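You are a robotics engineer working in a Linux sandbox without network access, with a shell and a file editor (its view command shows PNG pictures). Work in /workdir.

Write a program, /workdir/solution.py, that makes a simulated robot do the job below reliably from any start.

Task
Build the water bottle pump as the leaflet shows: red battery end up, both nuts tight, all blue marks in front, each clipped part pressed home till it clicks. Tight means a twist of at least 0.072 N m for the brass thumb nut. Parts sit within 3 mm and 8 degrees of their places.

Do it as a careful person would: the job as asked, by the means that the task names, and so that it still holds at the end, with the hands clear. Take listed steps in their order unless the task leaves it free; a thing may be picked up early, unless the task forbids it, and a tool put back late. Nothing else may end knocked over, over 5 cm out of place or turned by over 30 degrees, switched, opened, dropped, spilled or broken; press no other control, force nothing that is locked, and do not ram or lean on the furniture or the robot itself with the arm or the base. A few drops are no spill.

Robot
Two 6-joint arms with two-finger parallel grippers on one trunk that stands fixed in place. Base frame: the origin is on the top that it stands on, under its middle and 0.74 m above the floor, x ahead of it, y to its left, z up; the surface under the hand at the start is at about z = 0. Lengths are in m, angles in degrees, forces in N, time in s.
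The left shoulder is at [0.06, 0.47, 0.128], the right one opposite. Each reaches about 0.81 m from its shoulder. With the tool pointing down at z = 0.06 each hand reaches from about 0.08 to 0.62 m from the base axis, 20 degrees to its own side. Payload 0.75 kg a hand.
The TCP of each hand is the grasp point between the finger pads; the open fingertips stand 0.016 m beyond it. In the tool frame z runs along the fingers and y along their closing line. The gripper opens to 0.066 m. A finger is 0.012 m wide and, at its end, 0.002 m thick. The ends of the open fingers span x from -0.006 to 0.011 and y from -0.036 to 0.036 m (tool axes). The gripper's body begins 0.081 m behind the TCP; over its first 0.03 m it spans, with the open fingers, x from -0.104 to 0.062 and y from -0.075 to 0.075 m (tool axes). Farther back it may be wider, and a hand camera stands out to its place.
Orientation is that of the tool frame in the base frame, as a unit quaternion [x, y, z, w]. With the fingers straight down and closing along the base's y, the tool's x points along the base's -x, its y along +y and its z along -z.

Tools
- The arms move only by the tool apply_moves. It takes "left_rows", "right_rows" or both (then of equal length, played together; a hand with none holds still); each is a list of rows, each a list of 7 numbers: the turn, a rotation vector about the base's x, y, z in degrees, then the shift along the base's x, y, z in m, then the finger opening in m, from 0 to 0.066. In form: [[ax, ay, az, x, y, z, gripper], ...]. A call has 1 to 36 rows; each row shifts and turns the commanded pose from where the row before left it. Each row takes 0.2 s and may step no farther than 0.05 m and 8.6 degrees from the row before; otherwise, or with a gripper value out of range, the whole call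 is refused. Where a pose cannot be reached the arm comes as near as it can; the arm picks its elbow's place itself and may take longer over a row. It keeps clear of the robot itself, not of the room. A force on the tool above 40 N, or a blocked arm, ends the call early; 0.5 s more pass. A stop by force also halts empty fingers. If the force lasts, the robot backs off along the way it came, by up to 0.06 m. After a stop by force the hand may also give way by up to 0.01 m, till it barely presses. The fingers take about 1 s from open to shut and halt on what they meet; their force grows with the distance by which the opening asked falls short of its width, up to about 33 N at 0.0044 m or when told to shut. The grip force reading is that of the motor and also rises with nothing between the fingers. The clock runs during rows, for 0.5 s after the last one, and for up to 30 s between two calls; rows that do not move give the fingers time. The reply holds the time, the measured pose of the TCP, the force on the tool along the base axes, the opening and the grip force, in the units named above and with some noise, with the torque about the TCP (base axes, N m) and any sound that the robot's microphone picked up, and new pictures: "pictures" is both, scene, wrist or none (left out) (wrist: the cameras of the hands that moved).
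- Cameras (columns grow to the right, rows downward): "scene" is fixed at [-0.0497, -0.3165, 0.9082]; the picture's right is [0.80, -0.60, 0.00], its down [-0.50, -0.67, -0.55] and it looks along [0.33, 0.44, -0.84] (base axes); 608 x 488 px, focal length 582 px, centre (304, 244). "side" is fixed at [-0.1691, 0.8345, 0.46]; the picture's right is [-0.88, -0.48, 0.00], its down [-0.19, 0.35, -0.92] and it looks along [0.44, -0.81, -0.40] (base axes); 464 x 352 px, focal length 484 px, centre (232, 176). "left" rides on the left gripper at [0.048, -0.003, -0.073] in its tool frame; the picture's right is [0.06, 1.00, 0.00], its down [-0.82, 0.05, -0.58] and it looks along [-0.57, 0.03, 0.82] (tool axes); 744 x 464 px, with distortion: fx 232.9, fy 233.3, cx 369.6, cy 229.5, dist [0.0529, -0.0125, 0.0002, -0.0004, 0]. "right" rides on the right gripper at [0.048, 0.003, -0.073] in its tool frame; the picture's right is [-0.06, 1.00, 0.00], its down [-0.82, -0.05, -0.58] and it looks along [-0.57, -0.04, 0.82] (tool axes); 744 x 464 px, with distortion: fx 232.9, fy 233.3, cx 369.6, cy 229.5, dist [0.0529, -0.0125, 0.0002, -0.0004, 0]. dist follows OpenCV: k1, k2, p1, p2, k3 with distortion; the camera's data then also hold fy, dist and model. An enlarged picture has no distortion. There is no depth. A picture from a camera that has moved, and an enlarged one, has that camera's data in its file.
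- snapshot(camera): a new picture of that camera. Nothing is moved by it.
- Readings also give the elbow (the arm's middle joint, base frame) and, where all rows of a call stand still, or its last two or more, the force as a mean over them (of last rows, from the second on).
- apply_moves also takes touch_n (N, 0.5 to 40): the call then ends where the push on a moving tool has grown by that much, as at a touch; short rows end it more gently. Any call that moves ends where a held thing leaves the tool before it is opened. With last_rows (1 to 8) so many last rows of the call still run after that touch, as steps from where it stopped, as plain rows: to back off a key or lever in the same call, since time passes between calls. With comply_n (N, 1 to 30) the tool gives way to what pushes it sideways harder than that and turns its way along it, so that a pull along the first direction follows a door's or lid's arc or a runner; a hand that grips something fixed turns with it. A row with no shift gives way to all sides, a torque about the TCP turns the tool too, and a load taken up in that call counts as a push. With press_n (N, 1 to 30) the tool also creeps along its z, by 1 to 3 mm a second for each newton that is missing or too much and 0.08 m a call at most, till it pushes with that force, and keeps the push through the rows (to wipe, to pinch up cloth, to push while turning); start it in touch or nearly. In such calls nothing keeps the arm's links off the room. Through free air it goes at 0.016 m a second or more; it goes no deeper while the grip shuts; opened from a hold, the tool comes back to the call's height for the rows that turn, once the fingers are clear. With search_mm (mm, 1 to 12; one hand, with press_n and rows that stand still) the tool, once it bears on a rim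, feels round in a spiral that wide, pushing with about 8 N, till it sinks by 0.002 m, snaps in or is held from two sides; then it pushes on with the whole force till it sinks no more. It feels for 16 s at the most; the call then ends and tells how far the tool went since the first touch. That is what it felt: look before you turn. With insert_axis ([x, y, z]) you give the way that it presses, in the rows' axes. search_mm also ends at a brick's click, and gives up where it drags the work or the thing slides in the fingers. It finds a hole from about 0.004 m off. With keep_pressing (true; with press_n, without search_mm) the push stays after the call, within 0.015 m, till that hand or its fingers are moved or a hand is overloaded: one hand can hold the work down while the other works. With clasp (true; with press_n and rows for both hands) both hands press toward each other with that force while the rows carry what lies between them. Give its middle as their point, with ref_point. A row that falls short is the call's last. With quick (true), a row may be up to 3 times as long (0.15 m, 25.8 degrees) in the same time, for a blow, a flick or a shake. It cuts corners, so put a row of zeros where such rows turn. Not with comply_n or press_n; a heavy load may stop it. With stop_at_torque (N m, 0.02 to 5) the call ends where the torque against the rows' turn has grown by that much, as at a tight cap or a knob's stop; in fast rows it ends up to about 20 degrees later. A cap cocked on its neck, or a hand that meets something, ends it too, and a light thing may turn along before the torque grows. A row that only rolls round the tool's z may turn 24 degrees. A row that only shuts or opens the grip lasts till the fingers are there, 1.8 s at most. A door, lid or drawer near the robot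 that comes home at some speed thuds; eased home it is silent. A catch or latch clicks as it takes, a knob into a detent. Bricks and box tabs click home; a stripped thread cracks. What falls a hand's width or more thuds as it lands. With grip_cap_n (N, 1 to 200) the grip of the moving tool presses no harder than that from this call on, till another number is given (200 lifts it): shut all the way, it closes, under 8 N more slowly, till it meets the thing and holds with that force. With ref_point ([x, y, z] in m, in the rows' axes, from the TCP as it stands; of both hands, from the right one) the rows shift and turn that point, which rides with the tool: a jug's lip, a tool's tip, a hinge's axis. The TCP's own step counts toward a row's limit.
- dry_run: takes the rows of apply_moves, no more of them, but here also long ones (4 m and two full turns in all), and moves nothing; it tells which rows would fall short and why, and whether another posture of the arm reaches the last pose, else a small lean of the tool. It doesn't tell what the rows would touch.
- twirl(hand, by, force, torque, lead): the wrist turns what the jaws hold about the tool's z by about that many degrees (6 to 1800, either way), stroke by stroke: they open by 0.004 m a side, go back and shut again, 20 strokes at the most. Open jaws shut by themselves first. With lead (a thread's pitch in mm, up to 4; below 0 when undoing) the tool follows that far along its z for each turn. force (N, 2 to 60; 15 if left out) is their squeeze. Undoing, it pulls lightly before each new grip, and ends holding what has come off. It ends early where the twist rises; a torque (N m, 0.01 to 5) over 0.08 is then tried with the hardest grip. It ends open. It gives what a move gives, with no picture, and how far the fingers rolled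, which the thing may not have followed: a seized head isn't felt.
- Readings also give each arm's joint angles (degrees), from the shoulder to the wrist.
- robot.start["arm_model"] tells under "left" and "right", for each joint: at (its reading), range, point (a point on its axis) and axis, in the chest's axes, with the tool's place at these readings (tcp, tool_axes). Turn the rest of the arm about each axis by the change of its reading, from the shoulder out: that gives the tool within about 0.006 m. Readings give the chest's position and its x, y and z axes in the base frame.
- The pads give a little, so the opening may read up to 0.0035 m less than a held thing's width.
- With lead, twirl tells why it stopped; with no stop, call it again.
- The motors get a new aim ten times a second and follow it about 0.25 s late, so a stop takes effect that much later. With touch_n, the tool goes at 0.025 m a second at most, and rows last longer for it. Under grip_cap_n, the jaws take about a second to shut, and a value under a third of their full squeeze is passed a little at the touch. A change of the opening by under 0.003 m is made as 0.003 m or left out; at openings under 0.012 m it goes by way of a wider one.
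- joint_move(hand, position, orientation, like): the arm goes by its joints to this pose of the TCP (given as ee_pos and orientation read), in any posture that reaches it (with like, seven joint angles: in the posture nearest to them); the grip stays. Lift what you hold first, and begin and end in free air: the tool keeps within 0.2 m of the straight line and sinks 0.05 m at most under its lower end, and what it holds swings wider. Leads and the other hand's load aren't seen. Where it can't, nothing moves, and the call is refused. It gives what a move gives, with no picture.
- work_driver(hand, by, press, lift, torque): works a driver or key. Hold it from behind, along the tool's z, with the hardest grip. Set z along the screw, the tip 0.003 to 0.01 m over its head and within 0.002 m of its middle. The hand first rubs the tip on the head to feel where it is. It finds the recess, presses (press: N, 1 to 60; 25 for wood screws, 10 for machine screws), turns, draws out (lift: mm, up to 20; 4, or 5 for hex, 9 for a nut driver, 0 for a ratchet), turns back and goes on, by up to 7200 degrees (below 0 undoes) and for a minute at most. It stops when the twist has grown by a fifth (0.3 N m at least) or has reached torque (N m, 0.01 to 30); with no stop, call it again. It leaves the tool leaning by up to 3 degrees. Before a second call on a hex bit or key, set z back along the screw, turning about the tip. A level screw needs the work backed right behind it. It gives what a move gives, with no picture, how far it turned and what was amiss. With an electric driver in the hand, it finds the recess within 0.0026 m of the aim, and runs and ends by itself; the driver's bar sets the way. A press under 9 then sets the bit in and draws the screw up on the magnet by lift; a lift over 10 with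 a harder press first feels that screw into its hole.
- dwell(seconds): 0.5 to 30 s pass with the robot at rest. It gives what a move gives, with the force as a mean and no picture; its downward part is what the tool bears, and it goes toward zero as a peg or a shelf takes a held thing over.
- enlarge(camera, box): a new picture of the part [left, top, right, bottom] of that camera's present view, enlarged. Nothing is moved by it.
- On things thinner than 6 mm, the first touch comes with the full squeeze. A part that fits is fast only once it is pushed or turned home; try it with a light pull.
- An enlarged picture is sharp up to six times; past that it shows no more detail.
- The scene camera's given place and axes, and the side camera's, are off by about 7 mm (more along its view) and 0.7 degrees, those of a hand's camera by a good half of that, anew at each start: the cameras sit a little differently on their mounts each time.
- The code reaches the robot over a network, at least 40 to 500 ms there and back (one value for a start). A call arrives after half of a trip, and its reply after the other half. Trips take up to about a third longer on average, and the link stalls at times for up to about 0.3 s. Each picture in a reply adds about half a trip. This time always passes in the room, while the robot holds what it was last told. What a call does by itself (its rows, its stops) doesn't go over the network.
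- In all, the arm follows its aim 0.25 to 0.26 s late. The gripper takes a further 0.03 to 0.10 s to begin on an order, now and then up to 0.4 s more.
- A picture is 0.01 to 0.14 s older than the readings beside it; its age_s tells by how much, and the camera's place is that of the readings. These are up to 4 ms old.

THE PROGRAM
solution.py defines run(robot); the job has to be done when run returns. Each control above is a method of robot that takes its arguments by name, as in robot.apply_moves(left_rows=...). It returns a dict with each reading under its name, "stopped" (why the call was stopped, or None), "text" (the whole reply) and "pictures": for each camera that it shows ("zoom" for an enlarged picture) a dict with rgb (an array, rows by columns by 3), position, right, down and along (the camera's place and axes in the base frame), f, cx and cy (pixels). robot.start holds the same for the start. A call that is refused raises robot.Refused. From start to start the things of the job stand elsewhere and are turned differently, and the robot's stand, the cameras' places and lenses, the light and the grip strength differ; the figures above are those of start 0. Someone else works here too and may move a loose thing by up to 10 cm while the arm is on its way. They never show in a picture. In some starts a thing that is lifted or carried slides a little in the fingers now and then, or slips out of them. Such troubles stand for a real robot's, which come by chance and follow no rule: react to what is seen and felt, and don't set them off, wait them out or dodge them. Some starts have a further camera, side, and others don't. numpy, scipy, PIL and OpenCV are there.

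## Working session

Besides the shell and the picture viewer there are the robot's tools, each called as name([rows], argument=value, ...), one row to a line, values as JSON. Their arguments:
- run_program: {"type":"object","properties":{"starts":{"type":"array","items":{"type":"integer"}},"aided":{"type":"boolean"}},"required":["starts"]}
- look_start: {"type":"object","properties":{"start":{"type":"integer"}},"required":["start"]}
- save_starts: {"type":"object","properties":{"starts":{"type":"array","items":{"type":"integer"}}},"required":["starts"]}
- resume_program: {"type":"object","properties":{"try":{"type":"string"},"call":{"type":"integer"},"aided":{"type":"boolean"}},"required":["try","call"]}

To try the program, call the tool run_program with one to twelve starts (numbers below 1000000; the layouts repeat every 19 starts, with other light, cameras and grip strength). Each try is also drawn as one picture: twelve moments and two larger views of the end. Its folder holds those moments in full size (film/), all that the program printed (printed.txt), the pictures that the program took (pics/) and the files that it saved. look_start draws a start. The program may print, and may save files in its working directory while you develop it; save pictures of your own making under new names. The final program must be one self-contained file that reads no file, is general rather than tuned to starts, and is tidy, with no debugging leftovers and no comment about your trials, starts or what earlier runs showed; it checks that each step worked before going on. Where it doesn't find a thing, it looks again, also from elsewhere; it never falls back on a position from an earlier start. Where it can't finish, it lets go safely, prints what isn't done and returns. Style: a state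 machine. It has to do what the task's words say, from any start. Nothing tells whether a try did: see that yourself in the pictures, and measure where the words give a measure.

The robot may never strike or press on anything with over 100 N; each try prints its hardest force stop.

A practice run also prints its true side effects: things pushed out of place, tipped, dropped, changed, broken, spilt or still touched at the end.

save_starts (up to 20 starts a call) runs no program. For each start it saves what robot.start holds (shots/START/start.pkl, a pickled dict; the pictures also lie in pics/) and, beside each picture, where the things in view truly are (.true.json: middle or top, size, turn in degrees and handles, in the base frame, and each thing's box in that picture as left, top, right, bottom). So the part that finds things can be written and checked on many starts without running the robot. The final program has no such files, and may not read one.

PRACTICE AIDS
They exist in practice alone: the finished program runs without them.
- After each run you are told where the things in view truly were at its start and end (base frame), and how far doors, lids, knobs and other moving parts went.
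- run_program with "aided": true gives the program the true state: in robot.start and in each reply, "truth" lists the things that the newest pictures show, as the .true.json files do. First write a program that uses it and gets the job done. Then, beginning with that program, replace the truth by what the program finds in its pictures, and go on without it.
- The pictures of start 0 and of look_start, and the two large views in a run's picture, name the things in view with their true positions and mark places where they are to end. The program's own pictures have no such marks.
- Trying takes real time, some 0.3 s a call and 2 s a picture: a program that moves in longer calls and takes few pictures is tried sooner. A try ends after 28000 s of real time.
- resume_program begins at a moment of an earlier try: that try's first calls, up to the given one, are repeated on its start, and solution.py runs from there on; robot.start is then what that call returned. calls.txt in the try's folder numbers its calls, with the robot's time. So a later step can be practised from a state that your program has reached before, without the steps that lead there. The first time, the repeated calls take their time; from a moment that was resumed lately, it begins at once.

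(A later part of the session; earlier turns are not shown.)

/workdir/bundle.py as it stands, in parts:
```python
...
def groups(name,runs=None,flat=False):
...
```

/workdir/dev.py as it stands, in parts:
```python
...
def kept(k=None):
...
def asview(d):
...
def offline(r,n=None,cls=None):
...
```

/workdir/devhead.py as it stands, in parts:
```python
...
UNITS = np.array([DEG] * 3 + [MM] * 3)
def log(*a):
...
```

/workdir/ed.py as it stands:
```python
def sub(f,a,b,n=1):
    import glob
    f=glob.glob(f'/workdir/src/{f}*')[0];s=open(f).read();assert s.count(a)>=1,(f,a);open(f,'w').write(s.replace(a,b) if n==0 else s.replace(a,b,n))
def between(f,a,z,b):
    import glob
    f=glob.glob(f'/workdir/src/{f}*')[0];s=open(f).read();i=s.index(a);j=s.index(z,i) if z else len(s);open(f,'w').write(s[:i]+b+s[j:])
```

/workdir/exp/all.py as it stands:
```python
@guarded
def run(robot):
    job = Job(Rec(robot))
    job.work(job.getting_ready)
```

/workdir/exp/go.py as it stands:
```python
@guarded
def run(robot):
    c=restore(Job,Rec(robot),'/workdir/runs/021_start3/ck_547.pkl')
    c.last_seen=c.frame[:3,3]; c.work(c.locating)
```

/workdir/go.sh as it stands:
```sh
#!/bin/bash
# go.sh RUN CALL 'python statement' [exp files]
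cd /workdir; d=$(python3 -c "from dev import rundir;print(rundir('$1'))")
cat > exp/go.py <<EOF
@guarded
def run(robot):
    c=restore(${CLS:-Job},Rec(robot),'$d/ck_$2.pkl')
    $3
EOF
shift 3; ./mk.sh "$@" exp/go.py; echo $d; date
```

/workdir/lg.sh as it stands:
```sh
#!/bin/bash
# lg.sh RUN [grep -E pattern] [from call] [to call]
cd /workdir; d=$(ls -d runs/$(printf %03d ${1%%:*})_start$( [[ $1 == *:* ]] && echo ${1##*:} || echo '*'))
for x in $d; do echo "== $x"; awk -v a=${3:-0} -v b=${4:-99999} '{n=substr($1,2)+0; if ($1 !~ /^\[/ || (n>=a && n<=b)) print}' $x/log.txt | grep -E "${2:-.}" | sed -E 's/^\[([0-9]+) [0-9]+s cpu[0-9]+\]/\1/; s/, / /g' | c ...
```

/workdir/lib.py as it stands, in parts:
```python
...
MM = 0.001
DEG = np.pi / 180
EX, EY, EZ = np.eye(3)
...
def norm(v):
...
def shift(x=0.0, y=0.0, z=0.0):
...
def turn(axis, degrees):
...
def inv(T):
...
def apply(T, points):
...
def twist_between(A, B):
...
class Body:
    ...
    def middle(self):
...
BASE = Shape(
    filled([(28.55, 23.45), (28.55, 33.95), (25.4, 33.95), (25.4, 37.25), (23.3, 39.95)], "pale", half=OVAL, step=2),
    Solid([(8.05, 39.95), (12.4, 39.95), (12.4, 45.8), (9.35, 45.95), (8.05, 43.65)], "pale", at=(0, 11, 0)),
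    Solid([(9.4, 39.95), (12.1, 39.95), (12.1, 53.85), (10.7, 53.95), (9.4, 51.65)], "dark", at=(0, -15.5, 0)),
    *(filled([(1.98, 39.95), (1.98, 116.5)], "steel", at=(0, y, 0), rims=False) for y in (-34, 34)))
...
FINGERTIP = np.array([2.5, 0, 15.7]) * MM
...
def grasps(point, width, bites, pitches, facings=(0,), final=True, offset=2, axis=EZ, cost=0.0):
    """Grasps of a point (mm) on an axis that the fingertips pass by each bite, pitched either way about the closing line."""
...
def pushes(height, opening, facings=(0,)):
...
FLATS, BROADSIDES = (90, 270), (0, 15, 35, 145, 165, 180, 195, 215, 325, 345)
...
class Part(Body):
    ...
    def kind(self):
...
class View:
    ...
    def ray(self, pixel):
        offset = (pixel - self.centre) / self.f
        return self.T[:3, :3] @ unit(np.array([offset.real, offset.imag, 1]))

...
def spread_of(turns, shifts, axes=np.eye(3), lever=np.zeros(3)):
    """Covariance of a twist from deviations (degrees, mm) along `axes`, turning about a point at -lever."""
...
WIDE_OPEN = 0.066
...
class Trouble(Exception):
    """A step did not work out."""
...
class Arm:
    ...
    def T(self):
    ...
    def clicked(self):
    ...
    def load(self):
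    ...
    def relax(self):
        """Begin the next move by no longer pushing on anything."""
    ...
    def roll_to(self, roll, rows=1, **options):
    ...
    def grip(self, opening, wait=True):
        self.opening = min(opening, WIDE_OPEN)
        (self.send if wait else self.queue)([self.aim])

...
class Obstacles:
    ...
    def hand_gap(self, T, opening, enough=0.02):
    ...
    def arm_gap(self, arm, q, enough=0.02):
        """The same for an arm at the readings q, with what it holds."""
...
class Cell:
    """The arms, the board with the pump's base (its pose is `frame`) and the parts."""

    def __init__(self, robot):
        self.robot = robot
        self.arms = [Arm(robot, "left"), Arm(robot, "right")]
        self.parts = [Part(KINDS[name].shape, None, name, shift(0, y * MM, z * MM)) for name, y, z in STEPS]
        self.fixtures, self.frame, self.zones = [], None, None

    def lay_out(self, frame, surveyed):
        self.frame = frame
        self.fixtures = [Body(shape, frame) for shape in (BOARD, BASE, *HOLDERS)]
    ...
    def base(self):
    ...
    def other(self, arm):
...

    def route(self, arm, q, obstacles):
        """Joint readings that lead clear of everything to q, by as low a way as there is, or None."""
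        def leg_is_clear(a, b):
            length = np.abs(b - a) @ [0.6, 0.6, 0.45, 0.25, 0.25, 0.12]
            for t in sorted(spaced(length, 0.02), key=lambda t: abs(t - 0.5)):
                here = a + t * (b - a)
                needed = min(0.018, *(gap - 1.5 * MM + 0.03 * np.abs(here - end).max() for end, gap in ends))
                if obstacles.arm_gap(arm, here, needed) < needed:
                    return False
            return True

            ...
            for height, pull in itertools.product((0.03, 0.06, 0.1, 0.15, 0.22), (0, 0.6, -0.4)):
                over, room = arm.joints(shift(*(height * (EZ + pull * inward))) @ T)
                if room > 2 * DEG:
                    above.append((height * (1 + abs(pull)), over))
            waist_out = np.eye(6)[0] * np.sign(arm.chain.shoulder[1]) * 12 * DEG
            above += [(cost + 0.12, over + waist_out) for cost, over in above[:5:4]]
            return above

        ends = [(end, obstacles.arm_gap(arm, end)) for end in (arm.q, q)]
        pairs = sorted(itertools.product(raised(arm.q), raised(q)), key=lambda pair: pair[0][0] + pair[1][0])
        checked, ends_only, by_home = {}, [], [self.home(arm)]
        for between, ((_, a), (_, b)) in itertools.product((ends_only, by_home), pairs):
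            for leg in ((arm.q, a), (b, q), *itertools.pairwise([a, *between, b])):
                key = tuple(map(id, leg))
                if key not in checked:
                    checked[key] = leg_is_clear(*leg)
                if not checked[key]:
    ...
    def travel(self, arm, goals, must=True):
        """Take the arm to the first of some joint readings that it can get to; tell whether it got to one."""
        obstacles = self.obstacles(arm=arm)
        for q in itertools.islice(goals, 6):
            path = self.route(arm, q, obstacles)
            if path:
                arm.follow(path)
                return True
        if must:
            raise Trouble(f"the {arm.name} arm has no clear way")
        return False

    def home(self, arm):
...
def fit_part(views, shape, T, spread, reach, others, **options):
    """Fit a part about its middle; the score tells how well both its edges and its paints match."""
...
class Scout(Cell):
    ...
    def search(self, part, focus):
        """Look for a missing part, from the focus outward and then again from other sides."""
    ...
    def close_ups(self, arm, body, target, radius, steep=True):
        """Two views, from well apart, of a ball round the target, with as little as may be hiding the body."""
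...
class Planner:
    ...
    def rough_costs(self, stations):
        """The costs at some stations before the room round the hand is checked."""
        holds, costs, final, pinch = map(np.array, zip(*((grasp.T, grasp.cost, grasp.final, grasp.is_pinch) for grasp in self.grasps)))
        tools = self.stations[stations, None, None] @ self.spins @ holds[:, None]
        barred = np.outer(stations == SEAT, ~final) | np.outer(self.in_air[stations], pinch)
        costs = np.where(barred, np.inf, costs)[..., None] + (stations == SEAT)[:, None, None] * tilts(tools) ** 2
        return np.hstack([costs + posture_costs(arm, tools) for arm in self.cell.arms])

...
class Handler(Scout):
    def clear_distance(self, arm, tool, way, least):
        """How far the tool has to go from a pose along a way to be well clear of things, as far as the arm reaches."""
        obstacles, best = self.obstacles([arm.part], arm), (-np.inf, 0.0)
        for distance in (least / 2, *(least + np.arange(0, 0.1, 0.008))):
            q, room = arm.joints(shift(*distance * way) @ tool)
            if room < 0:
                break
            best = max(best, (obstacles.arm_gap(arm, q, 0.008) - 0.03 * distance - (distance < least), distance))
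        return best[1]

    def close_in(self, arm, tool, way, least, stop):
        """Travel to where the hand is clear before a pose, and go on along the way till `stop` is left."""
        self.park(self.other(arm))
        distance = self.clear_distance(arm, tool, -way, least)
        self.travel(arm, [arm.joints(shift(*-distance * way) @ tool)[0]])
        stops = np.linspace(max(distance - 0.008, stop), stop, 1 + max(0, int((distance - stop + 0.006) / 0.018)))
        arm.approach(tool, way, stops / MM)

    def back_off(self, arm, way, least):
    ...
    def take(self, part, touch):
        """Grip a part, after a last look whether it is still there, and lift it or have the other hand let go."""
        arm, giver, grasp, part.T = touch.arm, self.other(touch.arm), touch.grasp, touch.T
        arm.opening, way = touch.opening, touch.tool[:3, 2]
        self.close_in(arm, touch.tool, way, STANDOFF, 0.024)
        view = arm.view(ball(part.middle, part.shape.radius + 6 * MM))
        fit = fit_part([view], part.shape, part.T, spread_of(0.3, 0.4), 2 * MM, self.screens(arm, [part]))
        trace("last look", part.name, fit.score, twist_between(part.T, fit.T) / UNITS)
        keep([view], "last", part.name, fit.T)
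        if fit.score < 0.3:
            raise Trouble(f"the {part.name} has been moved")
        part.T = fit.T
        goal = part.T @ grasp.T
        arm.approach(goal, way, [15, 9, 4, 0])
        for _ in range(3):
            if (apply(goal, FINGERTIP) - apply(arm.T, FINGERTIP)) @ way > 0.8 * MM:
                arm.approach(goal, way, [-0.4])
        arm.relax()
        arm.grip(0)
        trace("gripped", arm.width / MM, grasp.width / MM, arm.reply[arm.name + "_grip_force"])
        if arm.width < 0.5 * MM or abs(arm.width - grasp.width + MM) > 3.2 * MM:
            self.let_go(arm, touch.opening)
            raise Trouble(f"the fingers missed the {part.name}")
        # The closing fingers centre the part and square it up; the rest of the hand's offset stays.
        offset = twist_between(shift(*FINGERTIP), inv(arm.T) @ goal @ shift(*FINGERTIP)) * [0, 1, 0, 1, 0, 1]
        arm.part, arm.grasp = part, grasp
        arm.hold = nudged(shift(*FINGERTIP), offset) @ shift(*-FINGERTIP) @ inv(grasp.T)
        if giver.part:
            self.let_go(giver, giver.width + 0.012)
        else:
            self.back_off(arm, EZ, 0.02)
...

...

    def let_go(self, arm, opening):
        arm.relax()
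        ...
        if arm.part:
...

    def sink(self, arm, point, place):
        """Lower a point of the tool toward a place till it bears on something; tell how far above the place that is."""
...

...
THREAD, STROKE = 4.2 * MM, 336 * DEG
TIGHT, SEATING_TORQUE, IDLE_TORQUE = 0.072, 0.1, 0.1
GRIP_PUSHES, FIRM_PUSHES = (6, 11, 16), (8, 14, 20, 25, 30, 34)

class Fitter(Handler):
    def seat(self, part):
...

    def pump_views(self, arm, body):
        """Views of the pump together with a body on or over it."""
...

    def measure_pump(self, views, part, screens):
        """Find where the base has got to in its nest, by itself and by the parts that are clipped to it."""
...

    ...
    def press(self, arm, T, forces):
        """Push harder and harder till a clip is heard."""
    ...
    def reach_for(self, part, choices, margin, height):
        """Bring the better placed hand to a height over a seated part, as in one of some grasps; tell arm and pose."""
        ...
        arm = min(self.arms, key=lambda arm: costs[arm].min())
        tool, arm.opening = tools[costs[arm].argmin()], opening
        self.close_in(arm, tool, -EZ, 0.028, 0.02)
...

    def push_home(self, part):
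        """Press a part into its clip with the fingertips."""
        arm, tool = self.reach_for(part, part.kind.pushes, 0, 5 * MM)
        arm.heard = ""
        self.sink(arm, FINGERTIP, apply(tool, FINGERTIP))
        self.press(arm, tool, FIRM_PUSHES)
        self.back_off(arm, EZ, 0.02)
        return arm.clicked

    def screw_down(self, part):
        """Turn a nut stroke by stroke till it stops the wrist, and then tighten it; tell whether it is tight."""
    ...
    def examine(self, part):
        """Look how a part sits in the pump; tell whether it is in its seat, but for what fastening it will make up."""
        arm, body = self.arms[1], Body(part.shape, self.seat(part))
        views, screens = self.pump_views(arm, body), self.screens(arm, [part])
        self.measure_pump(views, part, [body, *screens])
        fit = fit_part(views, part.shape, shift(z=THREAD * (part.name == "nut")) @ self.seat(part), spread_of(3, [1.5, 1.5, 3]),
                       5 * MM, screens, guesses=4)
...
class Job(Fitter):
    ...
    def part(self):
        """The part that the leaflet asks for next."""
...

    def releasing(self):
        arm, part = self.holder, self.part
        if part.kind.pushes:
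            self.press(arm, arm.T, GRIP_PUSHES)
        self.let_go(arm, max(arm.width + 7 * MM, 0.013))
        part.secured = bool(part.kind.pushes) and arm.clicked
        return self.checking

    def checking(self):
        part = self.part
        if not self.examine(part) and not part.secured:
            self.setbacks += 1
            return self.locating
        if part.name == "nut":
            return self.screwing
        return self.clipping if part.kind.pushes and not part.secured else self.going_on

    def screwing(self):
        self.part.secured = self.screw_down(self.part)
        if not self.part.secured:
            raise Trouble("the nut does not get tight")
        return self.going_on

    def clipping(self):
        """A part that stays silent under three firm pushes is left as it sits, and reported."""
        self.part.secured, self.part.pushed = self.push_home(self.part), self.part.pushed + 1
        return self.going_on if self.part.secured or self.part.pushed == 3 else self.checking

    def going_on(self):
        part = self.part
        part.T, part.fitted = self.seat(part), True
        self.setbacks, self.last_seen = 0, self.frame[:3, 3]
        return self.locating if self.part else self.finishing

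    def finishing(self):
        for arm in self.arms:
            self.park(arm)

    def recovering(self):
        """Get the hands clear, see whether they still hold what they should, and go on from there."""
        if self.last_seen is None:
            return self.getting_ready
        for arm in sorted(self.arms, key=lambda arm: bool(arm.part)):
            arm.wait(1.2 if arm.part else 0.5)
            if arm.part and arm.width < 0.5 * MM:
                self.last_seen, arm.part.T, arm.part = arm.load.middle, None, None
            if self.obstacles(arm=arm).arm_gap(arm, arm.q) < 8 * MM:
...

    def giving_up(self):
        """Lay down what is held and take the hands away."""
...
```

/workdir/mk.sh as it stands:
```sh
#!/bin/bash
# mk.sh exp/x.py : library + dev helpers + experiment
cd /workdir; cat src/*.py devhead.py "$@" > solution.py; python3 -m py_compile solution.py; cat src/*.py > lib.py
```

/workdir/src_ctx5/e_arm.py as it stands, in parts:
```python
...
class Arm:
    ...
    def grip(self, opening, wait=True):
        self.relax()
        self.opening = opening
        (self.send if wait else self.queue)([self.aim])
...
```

View /workdir/v/a.png

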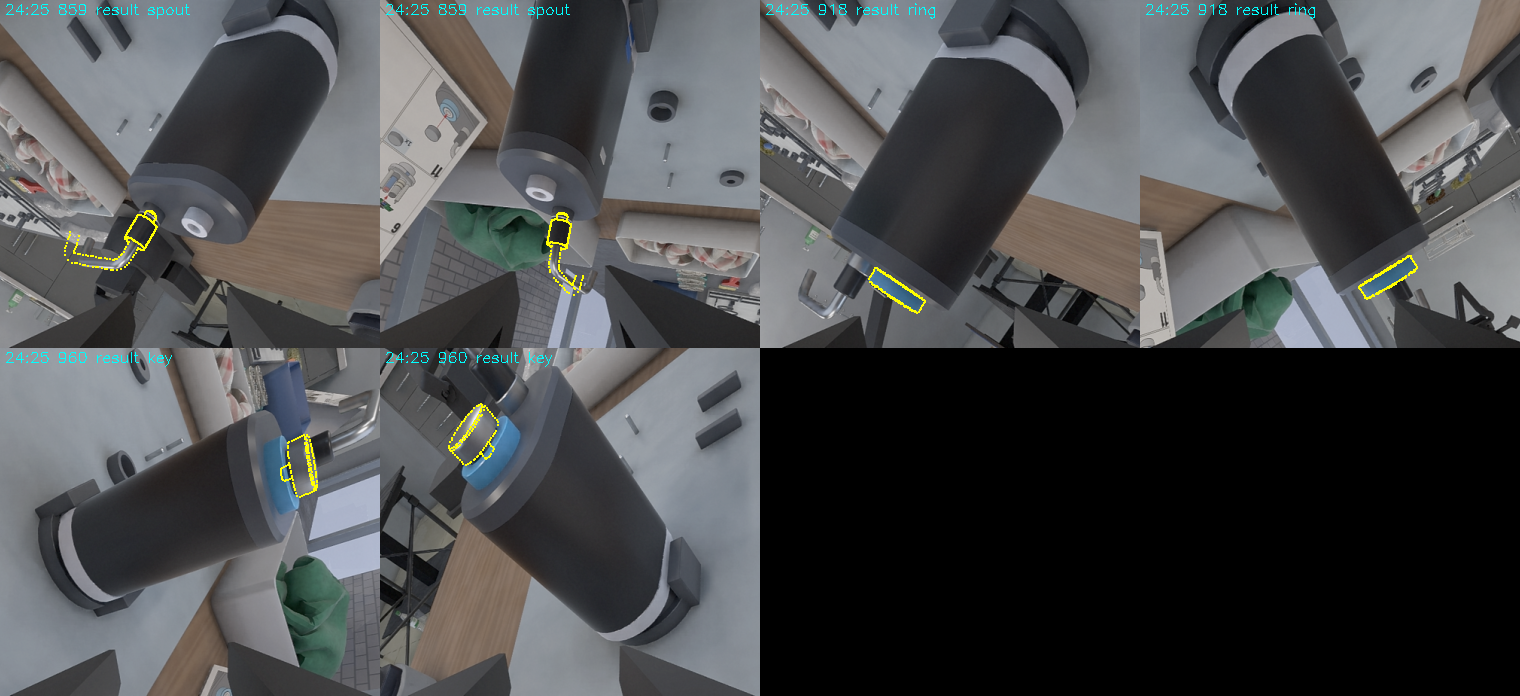

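```bash
cd /workdir && export OMP_NUM_THREADS=1 OPENBLAS_NUM_THREADS=1; python3 - <<'EOF'
from ed import *
# routes
sub('f_','''    def route(self, arm, q, obstacles):
        """Joint readings that lead clear of everything to q, by as low a way as there is, or None."""''','''    def route(self, arm, q, obstacles, flare):
        """Joint readings that lead clear of everything to q, by as low a way as there is, or None.

        The room that is kept grows away from both ends, by `flare` for each radian."""''')
sub('f_','gap - 1.5 * MM + 0.03 * np.abs','gap - 1.5 * MM + flare * np.abs')
sub('f_','ends = [(end, obstacles.arm_gap(arm, end)) for','ends = [(end, obstacles.arm_gap(arm, end, 0.3 * flare + 3 * MM)) for')
sub('f_','''        for q in itertools.islice(goals, 6):
            path = self.route(arm, q, obstacles)
            if path:
''','''        for flare, q in itertools.product((0.03, 0.012), itertools.islice(goals, 6)):
            if path := self.route(arm, q, obstacles, flare):
''')
between('i_','        obstacles, best = self.obstacles([arm.part], arm)','    def close_in','''        obstacles, distances = self.obstacles([arm.part], arm), np.r_[least / 2, least + np.arange(0, 0.1, 0.008)]
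        joints, room = arm.joints(np.array([shift(*distance * way) @ tool for distance in distances]))
        distances = distances[np.minimum.accumulate(room) > 0]
        gaps = np.array([obstacles.arm_gap(arm, q) for q in joints[:len(distances)]])
        gaps = np.minimum.accumulate((gaps - 0.08 * distances)[::-1])[::-1] + 0.08 * distances
        return max(zip(np.minimum(gaps, 8 * MM) - 0.03 * distances - (distances < least), distances), default=(0, 0))[1]

''')
sub('i_','''        if fit.score < 0.3:
            raise Trouble(f"the {part.name} has been moved")
        part.T = fit.T
''','''        if fit.score > 0.3:
            part.T = fit.T
        elif fit.count > 25:
            raise Trouble(f"the {part.name} has been moved")
''')
sub('i_','fit.score, twist_between(part.T, fit.T) / UNITS)','fit.score, fit.count, twist_between(part.T, fit.T) / UNITS)')
between('i_','    def let_go','    def sink','''    def let_go(self, arm):
        """Open the fingers so that they have as much room inside as outside, and draw the hand back."""
        obstacles, way = self.obstacles([arm.part], arm), [arm.T @ shift(z=-back * MM) for back in (4, 12, 24)]

        def merit_of(opening):
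            gap = min(obstacles.hand_gap(T, opening, 0.01) for T in way)
            return min(gap, (opening - arm.width) / 2) + 0.1 * opening

        arm.relax()
        arm.grip(max(np.clip(arm.width + np.array([6, 9, 13, 20]) * MM, 0.013, WIDE_OPEN), key=merit_of))
        if arm.part:
            arm.part.T, arm.part = arm.load.T, None
        self.back_off(arm, -arm.T[:3, 2], 0.02)

''')
sub('i_','self.let_go(arm, touch.opening)\n            raise','arm.grip(touch.opening)\n            self.back_off(arm, -way, 0.02)\n            raise')
sub('i_','self.let_go(giver, giver.width + 0.012)','self.let_go(giver)')
sub('i_','self.let_go(arm, touch.opening)','self.let_go(arm)')
sub('k_','self.let_go(arm, max(arm.width + 7 * MM, 0.013))','self.let_go(arm)')
sub('e_','self.opening = min(opening, WIDE_OPEN)','self.opening = opening')
sub('k_','self.press(arm, arm.T, GRIP_PUSHES)','self.press(arm, arm.T, FIRM_PUSHES if part.name == "spout" else GRIP_PUSHES)')
# snags
sub('f_','''        self.fixtures, self.frame, self.zones = [], None, None''','''        self.fixtures, self.frame, self.zones, self.snags = [], None, None, []''')
sub('f_','''(its pose is `frame`) and the parts."""''','''(its pose is `frame`) and the parts.

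    `snags` are the tool poses at which something has gone wrong with the present part."""''')
sub('h_','''        return np.hstack([costs + posture''','''        for snag in self.cell.snags:
            costs += 0.5 * np.exp(-(((tools - snag) / [0.5, 0.5, 0.5, 0.05]) ** 2).sum((-1, -2)))
        return np.hstack([costs + posture''')
sub('k_','''self.setbacks, self.last_seen = 0, self.frame[:3, 3]
        return self.locating if''','''self.setbacks, self.snags, self.last_seen = 0, [], self.frame[:3, 3]
        return self.locating if''')
sub('k_','''            return self.getting_ready
        for arm in sorted''','''            return self.getting_ready
        self.snags += [arm.T for arm in self.arms]
        for arm in sorted''')
# spout
sub('j_','''        """Press a part into its clip with the fingertips."""
        arm, tool = self.reach_for(part, part.kind.pushes, 0, 5 * MM)
        arm.heard = ""
        self.sink(arm, FINGERTIP, apply(tool, FINGERTIP))
        self.press(arm, tool, FIRM_PUSHES)
        self.back_off(arm, EZ, 0.02)
        return arm.clicked
''','''        """Press a part into its clip with the fingertips; tell whether it clicked."""
        arm, tool = self.reach_for(part, part.kind.pushes, 0, 5 * MM)
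        self.sink(arm, FINGERTIP, apply(tool, FINGERTIP))
        self.press(arm, tool, FIRM_PUSHES)
        self.back_off(arm, EZ, 0.02)
        return arm.clicked

    def square_up(self, part):
        """Take hold of the spout in its seat: the closing fingers turn its arm the right way."""
        arm, _ = self.reach_for(part, part.kind.grasps[:7], 0.012, 0)
        arm.grip(0)
        arm.part, arm.grasp, arm.hold = part, part.kind.grasps[0], inv(arm.T) @ self.seat(part)
''')
sub('j_','''        tool, arm.opening = tools[costs[arm].argmin()], opening''','''        tool, arm.opening, arm.heard = tools[costs[arm].argmin()], opening, ""''')
EOF
grep -n "pushes" src/*.py | cut -c1-150
```

```text
src/c_tkinds.py:42:    A part that clips in has `pushes`, the ways of setting the fingertips on it.
src/c_tkinds.py:50:    pushes: list = ()
src/c_tkinds.py:55:def pushes(height, opening, facings=(0,)):
src/c_tkinds.py:75:              grasps((0, 0, 13), 26, (7, 4), UPRIGHT) + asides((11,), 26, (7, 3), (0, 22.1)), pushes(22.1, 16)),
src/c_tkinds.py:77:               grasps((0, 0, 26), 24, (7, 4), UPRIGHT) + asides((22, 13, 31), 24, (6, 3), (0, 38.8)), pushes(38.8, 13)),
src/c_tkinds.py:88:               pushes(94.4, 64, (56, 124, 236, 304)), round=False, passed=True),
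src/c_tkinds.py:89:    lid=Kind(LID, "dark", (0, 180), (0,), 5.9, grasps((0, 0, 12), 57, (2.5,), (0, 15, 30), FLATS), pushes(18, 34, FLATS),
src/c_tkinds.py:96:               pushes(23.9, 9, FLATS), round=False, passed=True),
src/c_tkinds.py:98:    key=Kind(KEY, None, (0, 30, 90, 180), (0,), 5.5, grasps((0, 0, 10), 23.5, (2.5, 1.5), UPRIGHT), pushes(14, 13)))
src/j_fit.py:26:        firm = [self.base, *(other for other in fitted if other.kind.pushes)]
src/j_fit.py:100:        arm, tool = self.reach_for(part, part.kind.pushes, 0, 5 * MM)
src/j_fit.py:164:        return norm(offset[3:5]) < 3 * MM and offset[5] < (8 if part.name == "nut" or part.kind.pushes else 2.5) * MM
src/k_job.py:75:        if part.kind.pushes:
src/k_job.py:78:        part.secured = bool(part.kind.pushes) and arm.clicked
src/k_job.py:88:        return self.clipping if part.kind.pushes and not part.secured else self.going_on
src/k_job.py:97:        """A part that stays silent under three firm pushes is left as it sits, and reported."""
src/k_job.py:150:            if part.fitted and part.kind.pushes and not part.secured:
```

```bash
cd /workdir && export OMP_NUM_THREADS=1 OPENBLAS_NUM_THREADS=1; python3 - <<'EOF'
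from ed import *
between('j_','    def square_up','    def screw_down','''    def square_up(self, part):
        """Take hold of the spout in its seat and turn its arm the right way."""
        askew = twist_between(self.seat(part), part.T)[2]
        choices = [replace(grasp, T=turn(EZ, askew / DEG) @ grasp.T) for grasp in part.kind.pushes]
        arm, _ = self.reach_for(part, choices, 7 * MM, 0)
        arm.grip(0)
        arm.roll_to(arm.aim[5] + askew, rows=4)
        arm.part, arm.grasp, arm.hold = part, choices[0], inv(arm.T) @ self.seat(part)

''')
sub('c_t','pushes(23.9, 9, FLATS)','grasps((0, 0, 30), 6.9, (4,), (0,), FLATS, offset=0)')
sub('j_','if other.kind.pushes)]','if other.kind.pushes and other.name != "spout")]')
between('j_','        fit = fit_part(views, part.shape, shift(z=THREAD','        offset =','''        start = shift(z=THREAD * (part.name == "nut")) @ self.seat(part)
        fit = max((fit_part(views, part.shape, start @ turn(EZ, yaw), spread_of(3, [1.5, 1.5, 3]), 5 * MM, screens, guesses=4)
                   for yaw in (SPOUT_YAWS if part.name == "spout" else (0,))), key=merit)
''')
sub('j_','GRIP_PUSHES, FIRM','SPOUT_YAWS = [way * 5 * k ** 1.3 for k in range(9) for way in (1, -1)][1:]\nGRIP_PUSHES, FIRM')
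between('k_','    def releasing','    def screwing','''    def releasing(self):
        arm, part = self.holder, self.part
        unclipped = part.kind.pushes and not part.secured
        if unclipped:
            self.press(arm, arm.T, FIRM_PUSHES if part.name == "spout" else GRIP_PUSHES)
        self.let_go(arm)
        if unclipped:
            part.secured = arm.clicked
        return self.checking

    def checking(self):
        """A part that stays silent under three firm pushes is left as it sits, and reported."""
        part = self.part
        if not self.examine(part) and not part.secured:
            self.setbacks += 1
            return self.locating
        if part.name == "nut":
            return self.screwing
        askew = part.name == "spout" and abs(twist_between(self.seat(part), part.T)[2]) > 3.5 * DEG
        if not part.kind.pushes or part.secured and not askew or part.pushed == 3:
            return self.going_on
        part.pushed += 1
        return self.squaring if part.name == "spout" else self.clipping

''')
between('k_','    def clipping','    def finishing','''    def clipping(self):
        self.part.secured = self.push_home(self.part)
        return self.going_on if self.part.secured else self.checking

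    def squaring(self):
        self.square_up(self.part)
        return self.releasing

    def going_on(self):
        part = self.part
        part.T, part.fitted = self.seat(part), True
        self.setbacks, self.snags, self.last_seen = 0, [], self.frame[:3, 3]
        if part is self.parts[-1]:
            return self.reviewing
        return self.locating if self.part else self.finishing

    def reviewing(self):
        """The spout can still swivel, so it is checked once more when the hands have finished beside it."""
        spout = next(part for part in self.parts if part.name == "spout")
        spout.fitted, spout.pushed = False, 0
        return self.checking

''')
EOF
./mk.sh exp/all.py; python3 - <<'EOF'
from dev import *
import lib,time
lib.trace=lambda *a:print(*a);lib.keep=lambda *a:None;lib.UNITS=np.array([DEG]*3+[MM]*3)
for run,ck,calls in (('24:25',854,(859,918,960)),('23',1039,(1044,1093))):
  for d in kept(run):
    if d['tag'][0]=='result' and d['call'] in calls:
        c=offline(run,ck,lib.Job);V=[asview(v) for v in d['views']];c.pump_views=lambda *a:V;c.arms[0].q=c.home(c.arms[0]);t=time.time()
        print(c.examine(c.part),time.time()-t)
EOF
grep STATE runs/024_start25/log.txt | tail -2
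```

```text
pump 0.6723172530494388 403 [-0.02  0.06  0.21  0.32 -0.75  0.31] [ 0.    0.   -2.83  0.01  0.65 -0.22]
RESULT spout 0.532788877254715 [-3.06 -1.96 11.13  0.51  0.09  1.08]
True 1.0644967555999756
pump 0.6935671834696178 354 [-0.08 -0.02  0.18  0.02 -0.12  0.25] [ 0.    0.   -2.83  0.01  0.65 -0.22]
RESULT spout 0.8107931022348801 [-0.31 -0.15 10.24  0.11 -0.37 -0.55]
True 1.1058194637298584
pump 0.6739546300920667 414 [ 0.05  0.05  0.59 -0.07 -0.18 -0.01] [ 0.    0.   -2.83  0.01  0.65 -0.22]
RESULT spout 0.618731711433324 [-0.38 -0.54  9.95  0.15  0.11 -0.36]
True 1.0237066745758057
pump 0.7268445308881082 382 [-0.03 -0.04  0.03 -0.16 -0.13  0.04] [ 0.    0.   -1.82  0.39 -0.79 -0.11]
RESULT spout 0.5433217272914526 [ 0.54  0.35 -0.16  0.14  0.15 -0.89]
True 1.052520990371704
pump 0.6875096848421482 436 [-0.03 -0.05  0.11 -0.13  0.02  0.21] [ 0.    0.   -1.82  0.39 -0.79 -0.11]
RESULT spout 0.590545795078844 [ -2.09   0.97 -74.81  -0.23  -0.15  -0.18]
True 1.0072662830352783
[973 1837s cpu100] STATE going_on key 
[973 1837s cpu100] STATE finishing None 
```

```bash
cd /workdir && export OMP_NUM_THREADS=1 OPENBLAS_NUM_THREADS=1; python3 - <<'EOF'
from ed import *
between('j_','    def pump_views','    def measure_pump','''    def pump_views(self, arm, body, steep=False):
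        """Views of the pump together with a body on or over it."""
        low, high = apply(self.base.T, BASE.low[2] * EZ), apply(body.T, [*body.shape.middle[:2], body.shape.high[2]])
        return self.close_ups(arm, body, (low + high) / 2, np.hypot(norm(high - low) / 2, 0.05), steep)

''')
sub('j_','self.pump_views(arm, body), self','self.pump_views(arm, body, steep=part.name == "spout"), self')
between('j_','        fit = max((fit_part(views, part.shape, start','        offset =','''        fits = {yaw: fit_part(views, part.shape, start @ turn(EZ, yaw), spread_of(3, [1.5, 1.5, 3]), 5 * MM, screens, guesses=4)
                for yaw in (SPOUT_YAWS if part.name == "spout" else (0,))}
        fit = fits[max(fits, key=lambda yaw: fits[yaw].score * fits[yaw].count ** 0.7 * (300 - abs(yaw)))]
''')
EOF
./go.sh 24:25 973 "c.work(c.reviewing)"
```

```text
/workdir/runs/024_start25
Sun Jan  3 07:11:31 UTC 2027
```

resume_program(try="024_start25", call=973)

```text
start 25: the program ran to its end; ended at 1956 s after 52 calls; force stops 0; side effects: none; picture: runs/025_start25/film.png
truly, at the start (base frame, m): red valve middle [0.202, 0.203, 0.017], turned 159.0 degrees; blue battery middle [0.334, 0.154, 0.042], turned 174.0 degrees; white spacer middle [0.31, 0.2, 0.043], turned -90.0 degrees; white spacer middle [0.31, 0.26, 0.043], turned -90.0 degrees; green circuit board middle [0.395, 0.2, 0.027], turned -90.0 degrees; blue lamp ring middle [0.185, -0.221, 0.011], turned 117.0 degrees; pump head middle [0.148, 0.351, 0.011], turned 178.0 degrees; pump motor middle [0.246, 0.0, 0.021], turned 163.0 degrees; brass thumb nut middle [0.247, -0.109, 0.014], turned 171.0 degrees; brass thumb nut middle [0.259, -0.173, 0.014], turned -152.0 degrees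; black pump shell middle [0.448, -0.11, 0.038], turned 12.0 degrees; grey pump lid middle [0.32, -0.1, 0.022], turned -90.0 degrees; silver key middle [0.315, -0.269, 0.017], turned 114.0 degrees; steel spout middle [0.393, -0.203, 0.016], turned -166.0 degrees; pump base middle [0.345, 0.035, 0.067], turned -90.0 degrees; pump parts board middle [0.325, 0.035, 0.026], turned -90.0 degrees
truly, at the end (base frame, m): red valve middle [0.346, 0.046, 0.057], turned 128.0 degrees; blue battery middle [0.345, 0.02, 0.082], turned 66.0 degrees; white spacer middle [0.346, 0.069, 0.082], turned -134.0 degrees; white spacer middle [0.345, 0.001, 0.082], turned 114.0 degrees; green circuit board middle [0.345, 0.034, 0.121], turned -92.0 degrees; blue lamp ring middle [0.345, 0.018, 0.153], turned -32.0 degrees; pump head middle [0.345, 0.046, 0.066], turned 57.0 degrees; pump motor middle [0.345, 0.046, 0.092], turned 83.0 degrees; brass thumb nut middle [0.344, 0.001, 0.123], turned 171.0 degrees; brass thumb nut middle [0.346, 0.069, 0.123], turned -148.0 degrees; black pump shell middle [0.345, 0.035, 0.09], turned -94.0 degrees; grey pump lid middle [0.345, 0.035, 0.145], turned -93.0 degrees; silver key middle [0.344, 0.019, 0.16], turned -132.0 degrees; steel spout middle [0.342, 0.094, 0.177], turned -83.0 degrees; tea towel middle [0.291, 0.482, 0.02], its own corners [[0.404, 0.407, 0.029], [0.404, 0.556, 0.005], [0.19, 0.556, 0.005], [0.182, 0.411, 0.024]], 25% lying open; white towel tub middle [0.293, 0.48, 0.025], turned -90.0 degrees
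```

```bash
cd /workdir; W=130 ./lg.sh 25 | grep -v approach; python3 - <<'EOF'
from dev import *
R=load(25)
for i,(n,kw,r) in enumerate(R[:22]):
    if 'left_rows' in kw: print(i+973,len(kw['left_rows']),np.round(np.sum(kw['left_rows'],0)[:3],1),r['left_joint angles'][-1],r['left_grip_width'],r['left_ft_torque'])
EOF
```

```text
== runs/025_start25
973 STATE reviewing None 
973 STATE checking spout 
979 pump 0.694 430 [0.02 -0.04 -0.36 0.02 0.18 -0.13] [0.0 0.0 -2.22 -0.09 0.6 0.17]
979 RESULT spout 0.696 [-0.19 -0.36 10.26 0.1 0.11 -0.73]
979 STATE squaring spout 
987 STATE releasing spout 
989 STATE checking spout 
994 pump 0.71 457 [0.07 -0.0 -0.87 -0.06 -0.2 0.1] [0.0 0.0 -2.58 -0.07 0.77 -0.13]
994 RESULT spout 0.681 [-0.27 -1.18 9.49 0.65 -0.11 -0.66]
994 STATE squaring spout 
1002 STATE releasing spout 
1004 STATE checking spout 
1009 pump 0.694 414 [-0.0 0.02 -0.19 0.13 -0.05 -0.24] [0.0 0.0 -3.44 -0.13 0.57 0.1]
1009 RESULT spout 0.73 [-0.08 0.05 10.45 -0.16 0.13 -0.69]
1009 STATE squaring spout 
1017 STATE releasing spout 
1019 STATE checking spout 
1024 pump 0.703 464 [-0.01 -0.05 0.23 -0.03 -0.21 0.11] [0.0 0.0 -3.64 0.0 0.52 -0.24]
1024 RESULT spout 0.699 [-0.15 -0.67 9.79 -0.17 -0.17 -0.6]
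1024 STATE going_on spout 
1024 STATE finishing None 
974 31 [ -2.7   7.6 212.1] 1.0 0.0126 [-0.01, -0.04, -0.04]
981 15 [ -0.1  -1.5 -82.2] -27.1 0.0206 [-0.02, 0.02, 0.06]
982 3 [0. 0. 0.] -27.2 0.0206 [0.04, 0.06, 0.0]
983 2 [-0. -0.  0.] -27.2 0.0206 [0.01, 0.07, 0.05]
984 2 [-0. -0.  0.] -27.2 0.0206 [-0.02, 0.03, 0.01]
985 3 [-0. -0.  0.] -27.2 0.0206 [0.03, 0.02, 0.03]
986 1 [0. 0. 0.] -27.3 0.0058 [-0.02, 0.03, 0.07]
987 4 [ -0.1  -0.5 -10.2] -37.0 0.006 [0.12, -0.16, 0.25]
988 2 [ 0.1 -0.2  0.4] -37.3 0.026 [-0.05, 0.04, 0.0]
989 4 [ 0.  0. -0.] -37.3 0.026 [-0.04, -0.02, 0.06]
990 16 [-0.9  2.7 92. ] 0.9 0.026 [-0.05, -0.05, -0.03]
```

```bash
cd /workdir && python3 - <<'EOF'
from ed import *
between('k_','    def reviewing','    def finishing','')
sub('k_','''        if part is self.parts[-1]:
            return self.reviewing
''','')
sub('k_','''        askew = part.name == "spout" and abs(twist_between(self.seat(part), part.T)[2]) > 3.5 * DEG
        if not part.kind.pushes or part.secured and not askew or part.pushed == 3:''','''        if not part.kind.pushes or part.secured or part.pushed == 3:''')
between('k_','        unclipped = part','        return self.checking','''        if part.kind.pushes:
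            self.press(arm, arm.T, FIRM_PUSHES if part.name == "spout" else GRIP_PUSHES)
        self.let_go(arm)
        part.secured = bool(part.kind.pushes) and arm.clicked
''')
sub('j_','Take hold of the spout in its seat and turn its arm the right way.','Take hold of the spout, which swivels in its seat till it is clipped in, and turn its arm the right way.')
EOF
./mk.sh exp/all.py
cat > sm.py <<'EOF'
# sm.py RUN : one-screen summary of a batch
import sys,glob,re
for d in sorted(glob.glob(f'/workdir/runs/{int(sys.argv[1]):03d}_*'),key=lambda d:int(d.split('start')[-1])):
    L=open(d+'/log.txt').read().splitlines();out=[];part=''
    for l in L:
        m=re.match(r'\[(\d+) (\d+)s cpu\d+\] (.*)',l)
        if not m:
            if 'Error' in l: out.append(l[:90])
            continue
        n,t,s=m.groups();w=s.split()
        if not w: continue
        if w[0]=='STATE':
            part=w[2]
            if w[1] in('squaring','giving_up'): out.append(f'{n} {w[1]}')
        if w[0]=='TROUBLE': out.append(f"{n} [{part}] {re.sub(r'stopped in row|; the commanded.*|the ','',s[8:])[:60]}")
        if w[0]=='sunk' and int(w[2])>0:
            if out and f'sunk {w[1]}' in out[-1]: out.pop()
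            out.append(f'{n} sunk {w[1]} #{w[2]} {w[3]}')
        if w[0]=='shove': out.append(f'{n} shove {w[1]}')
        if w[0]=='RESULT' and float(w[2])<.35: out.append(f'{n} RESULT {w[1]} {w[2]}')
        if w[0]=='gauge' and float(w[4])<.35: out.append(f'{n} gauge {w[1]} {w[4]}')
        h=re.search(r"heard: ([a-z ,;]+)",s)
        if h and h.group(1)!='snap': out.append(f'{n} heard {h.group(1)}')
    s=int(d.split('start')[-1]);print(f"== {s} (L{s%19}) calls {n} snaps {sum('heard: snap' in l for l in L)} at {part}:",'; '.join(out[:14]),'...'*(len(out)>14))
EOF
python3 sm.py 23
```

```text
Traceback (most recent call last):
  File "/workdir/sm.py", line 21, in <module>
    if w[0]=='gauge' and float(w[4])<.35: out.append(f'{n} gauge {w[1]} {w[4]}')
                         ~~~~~^^^^^^
ValueError: could not convert string to float: '[0.29,'
```

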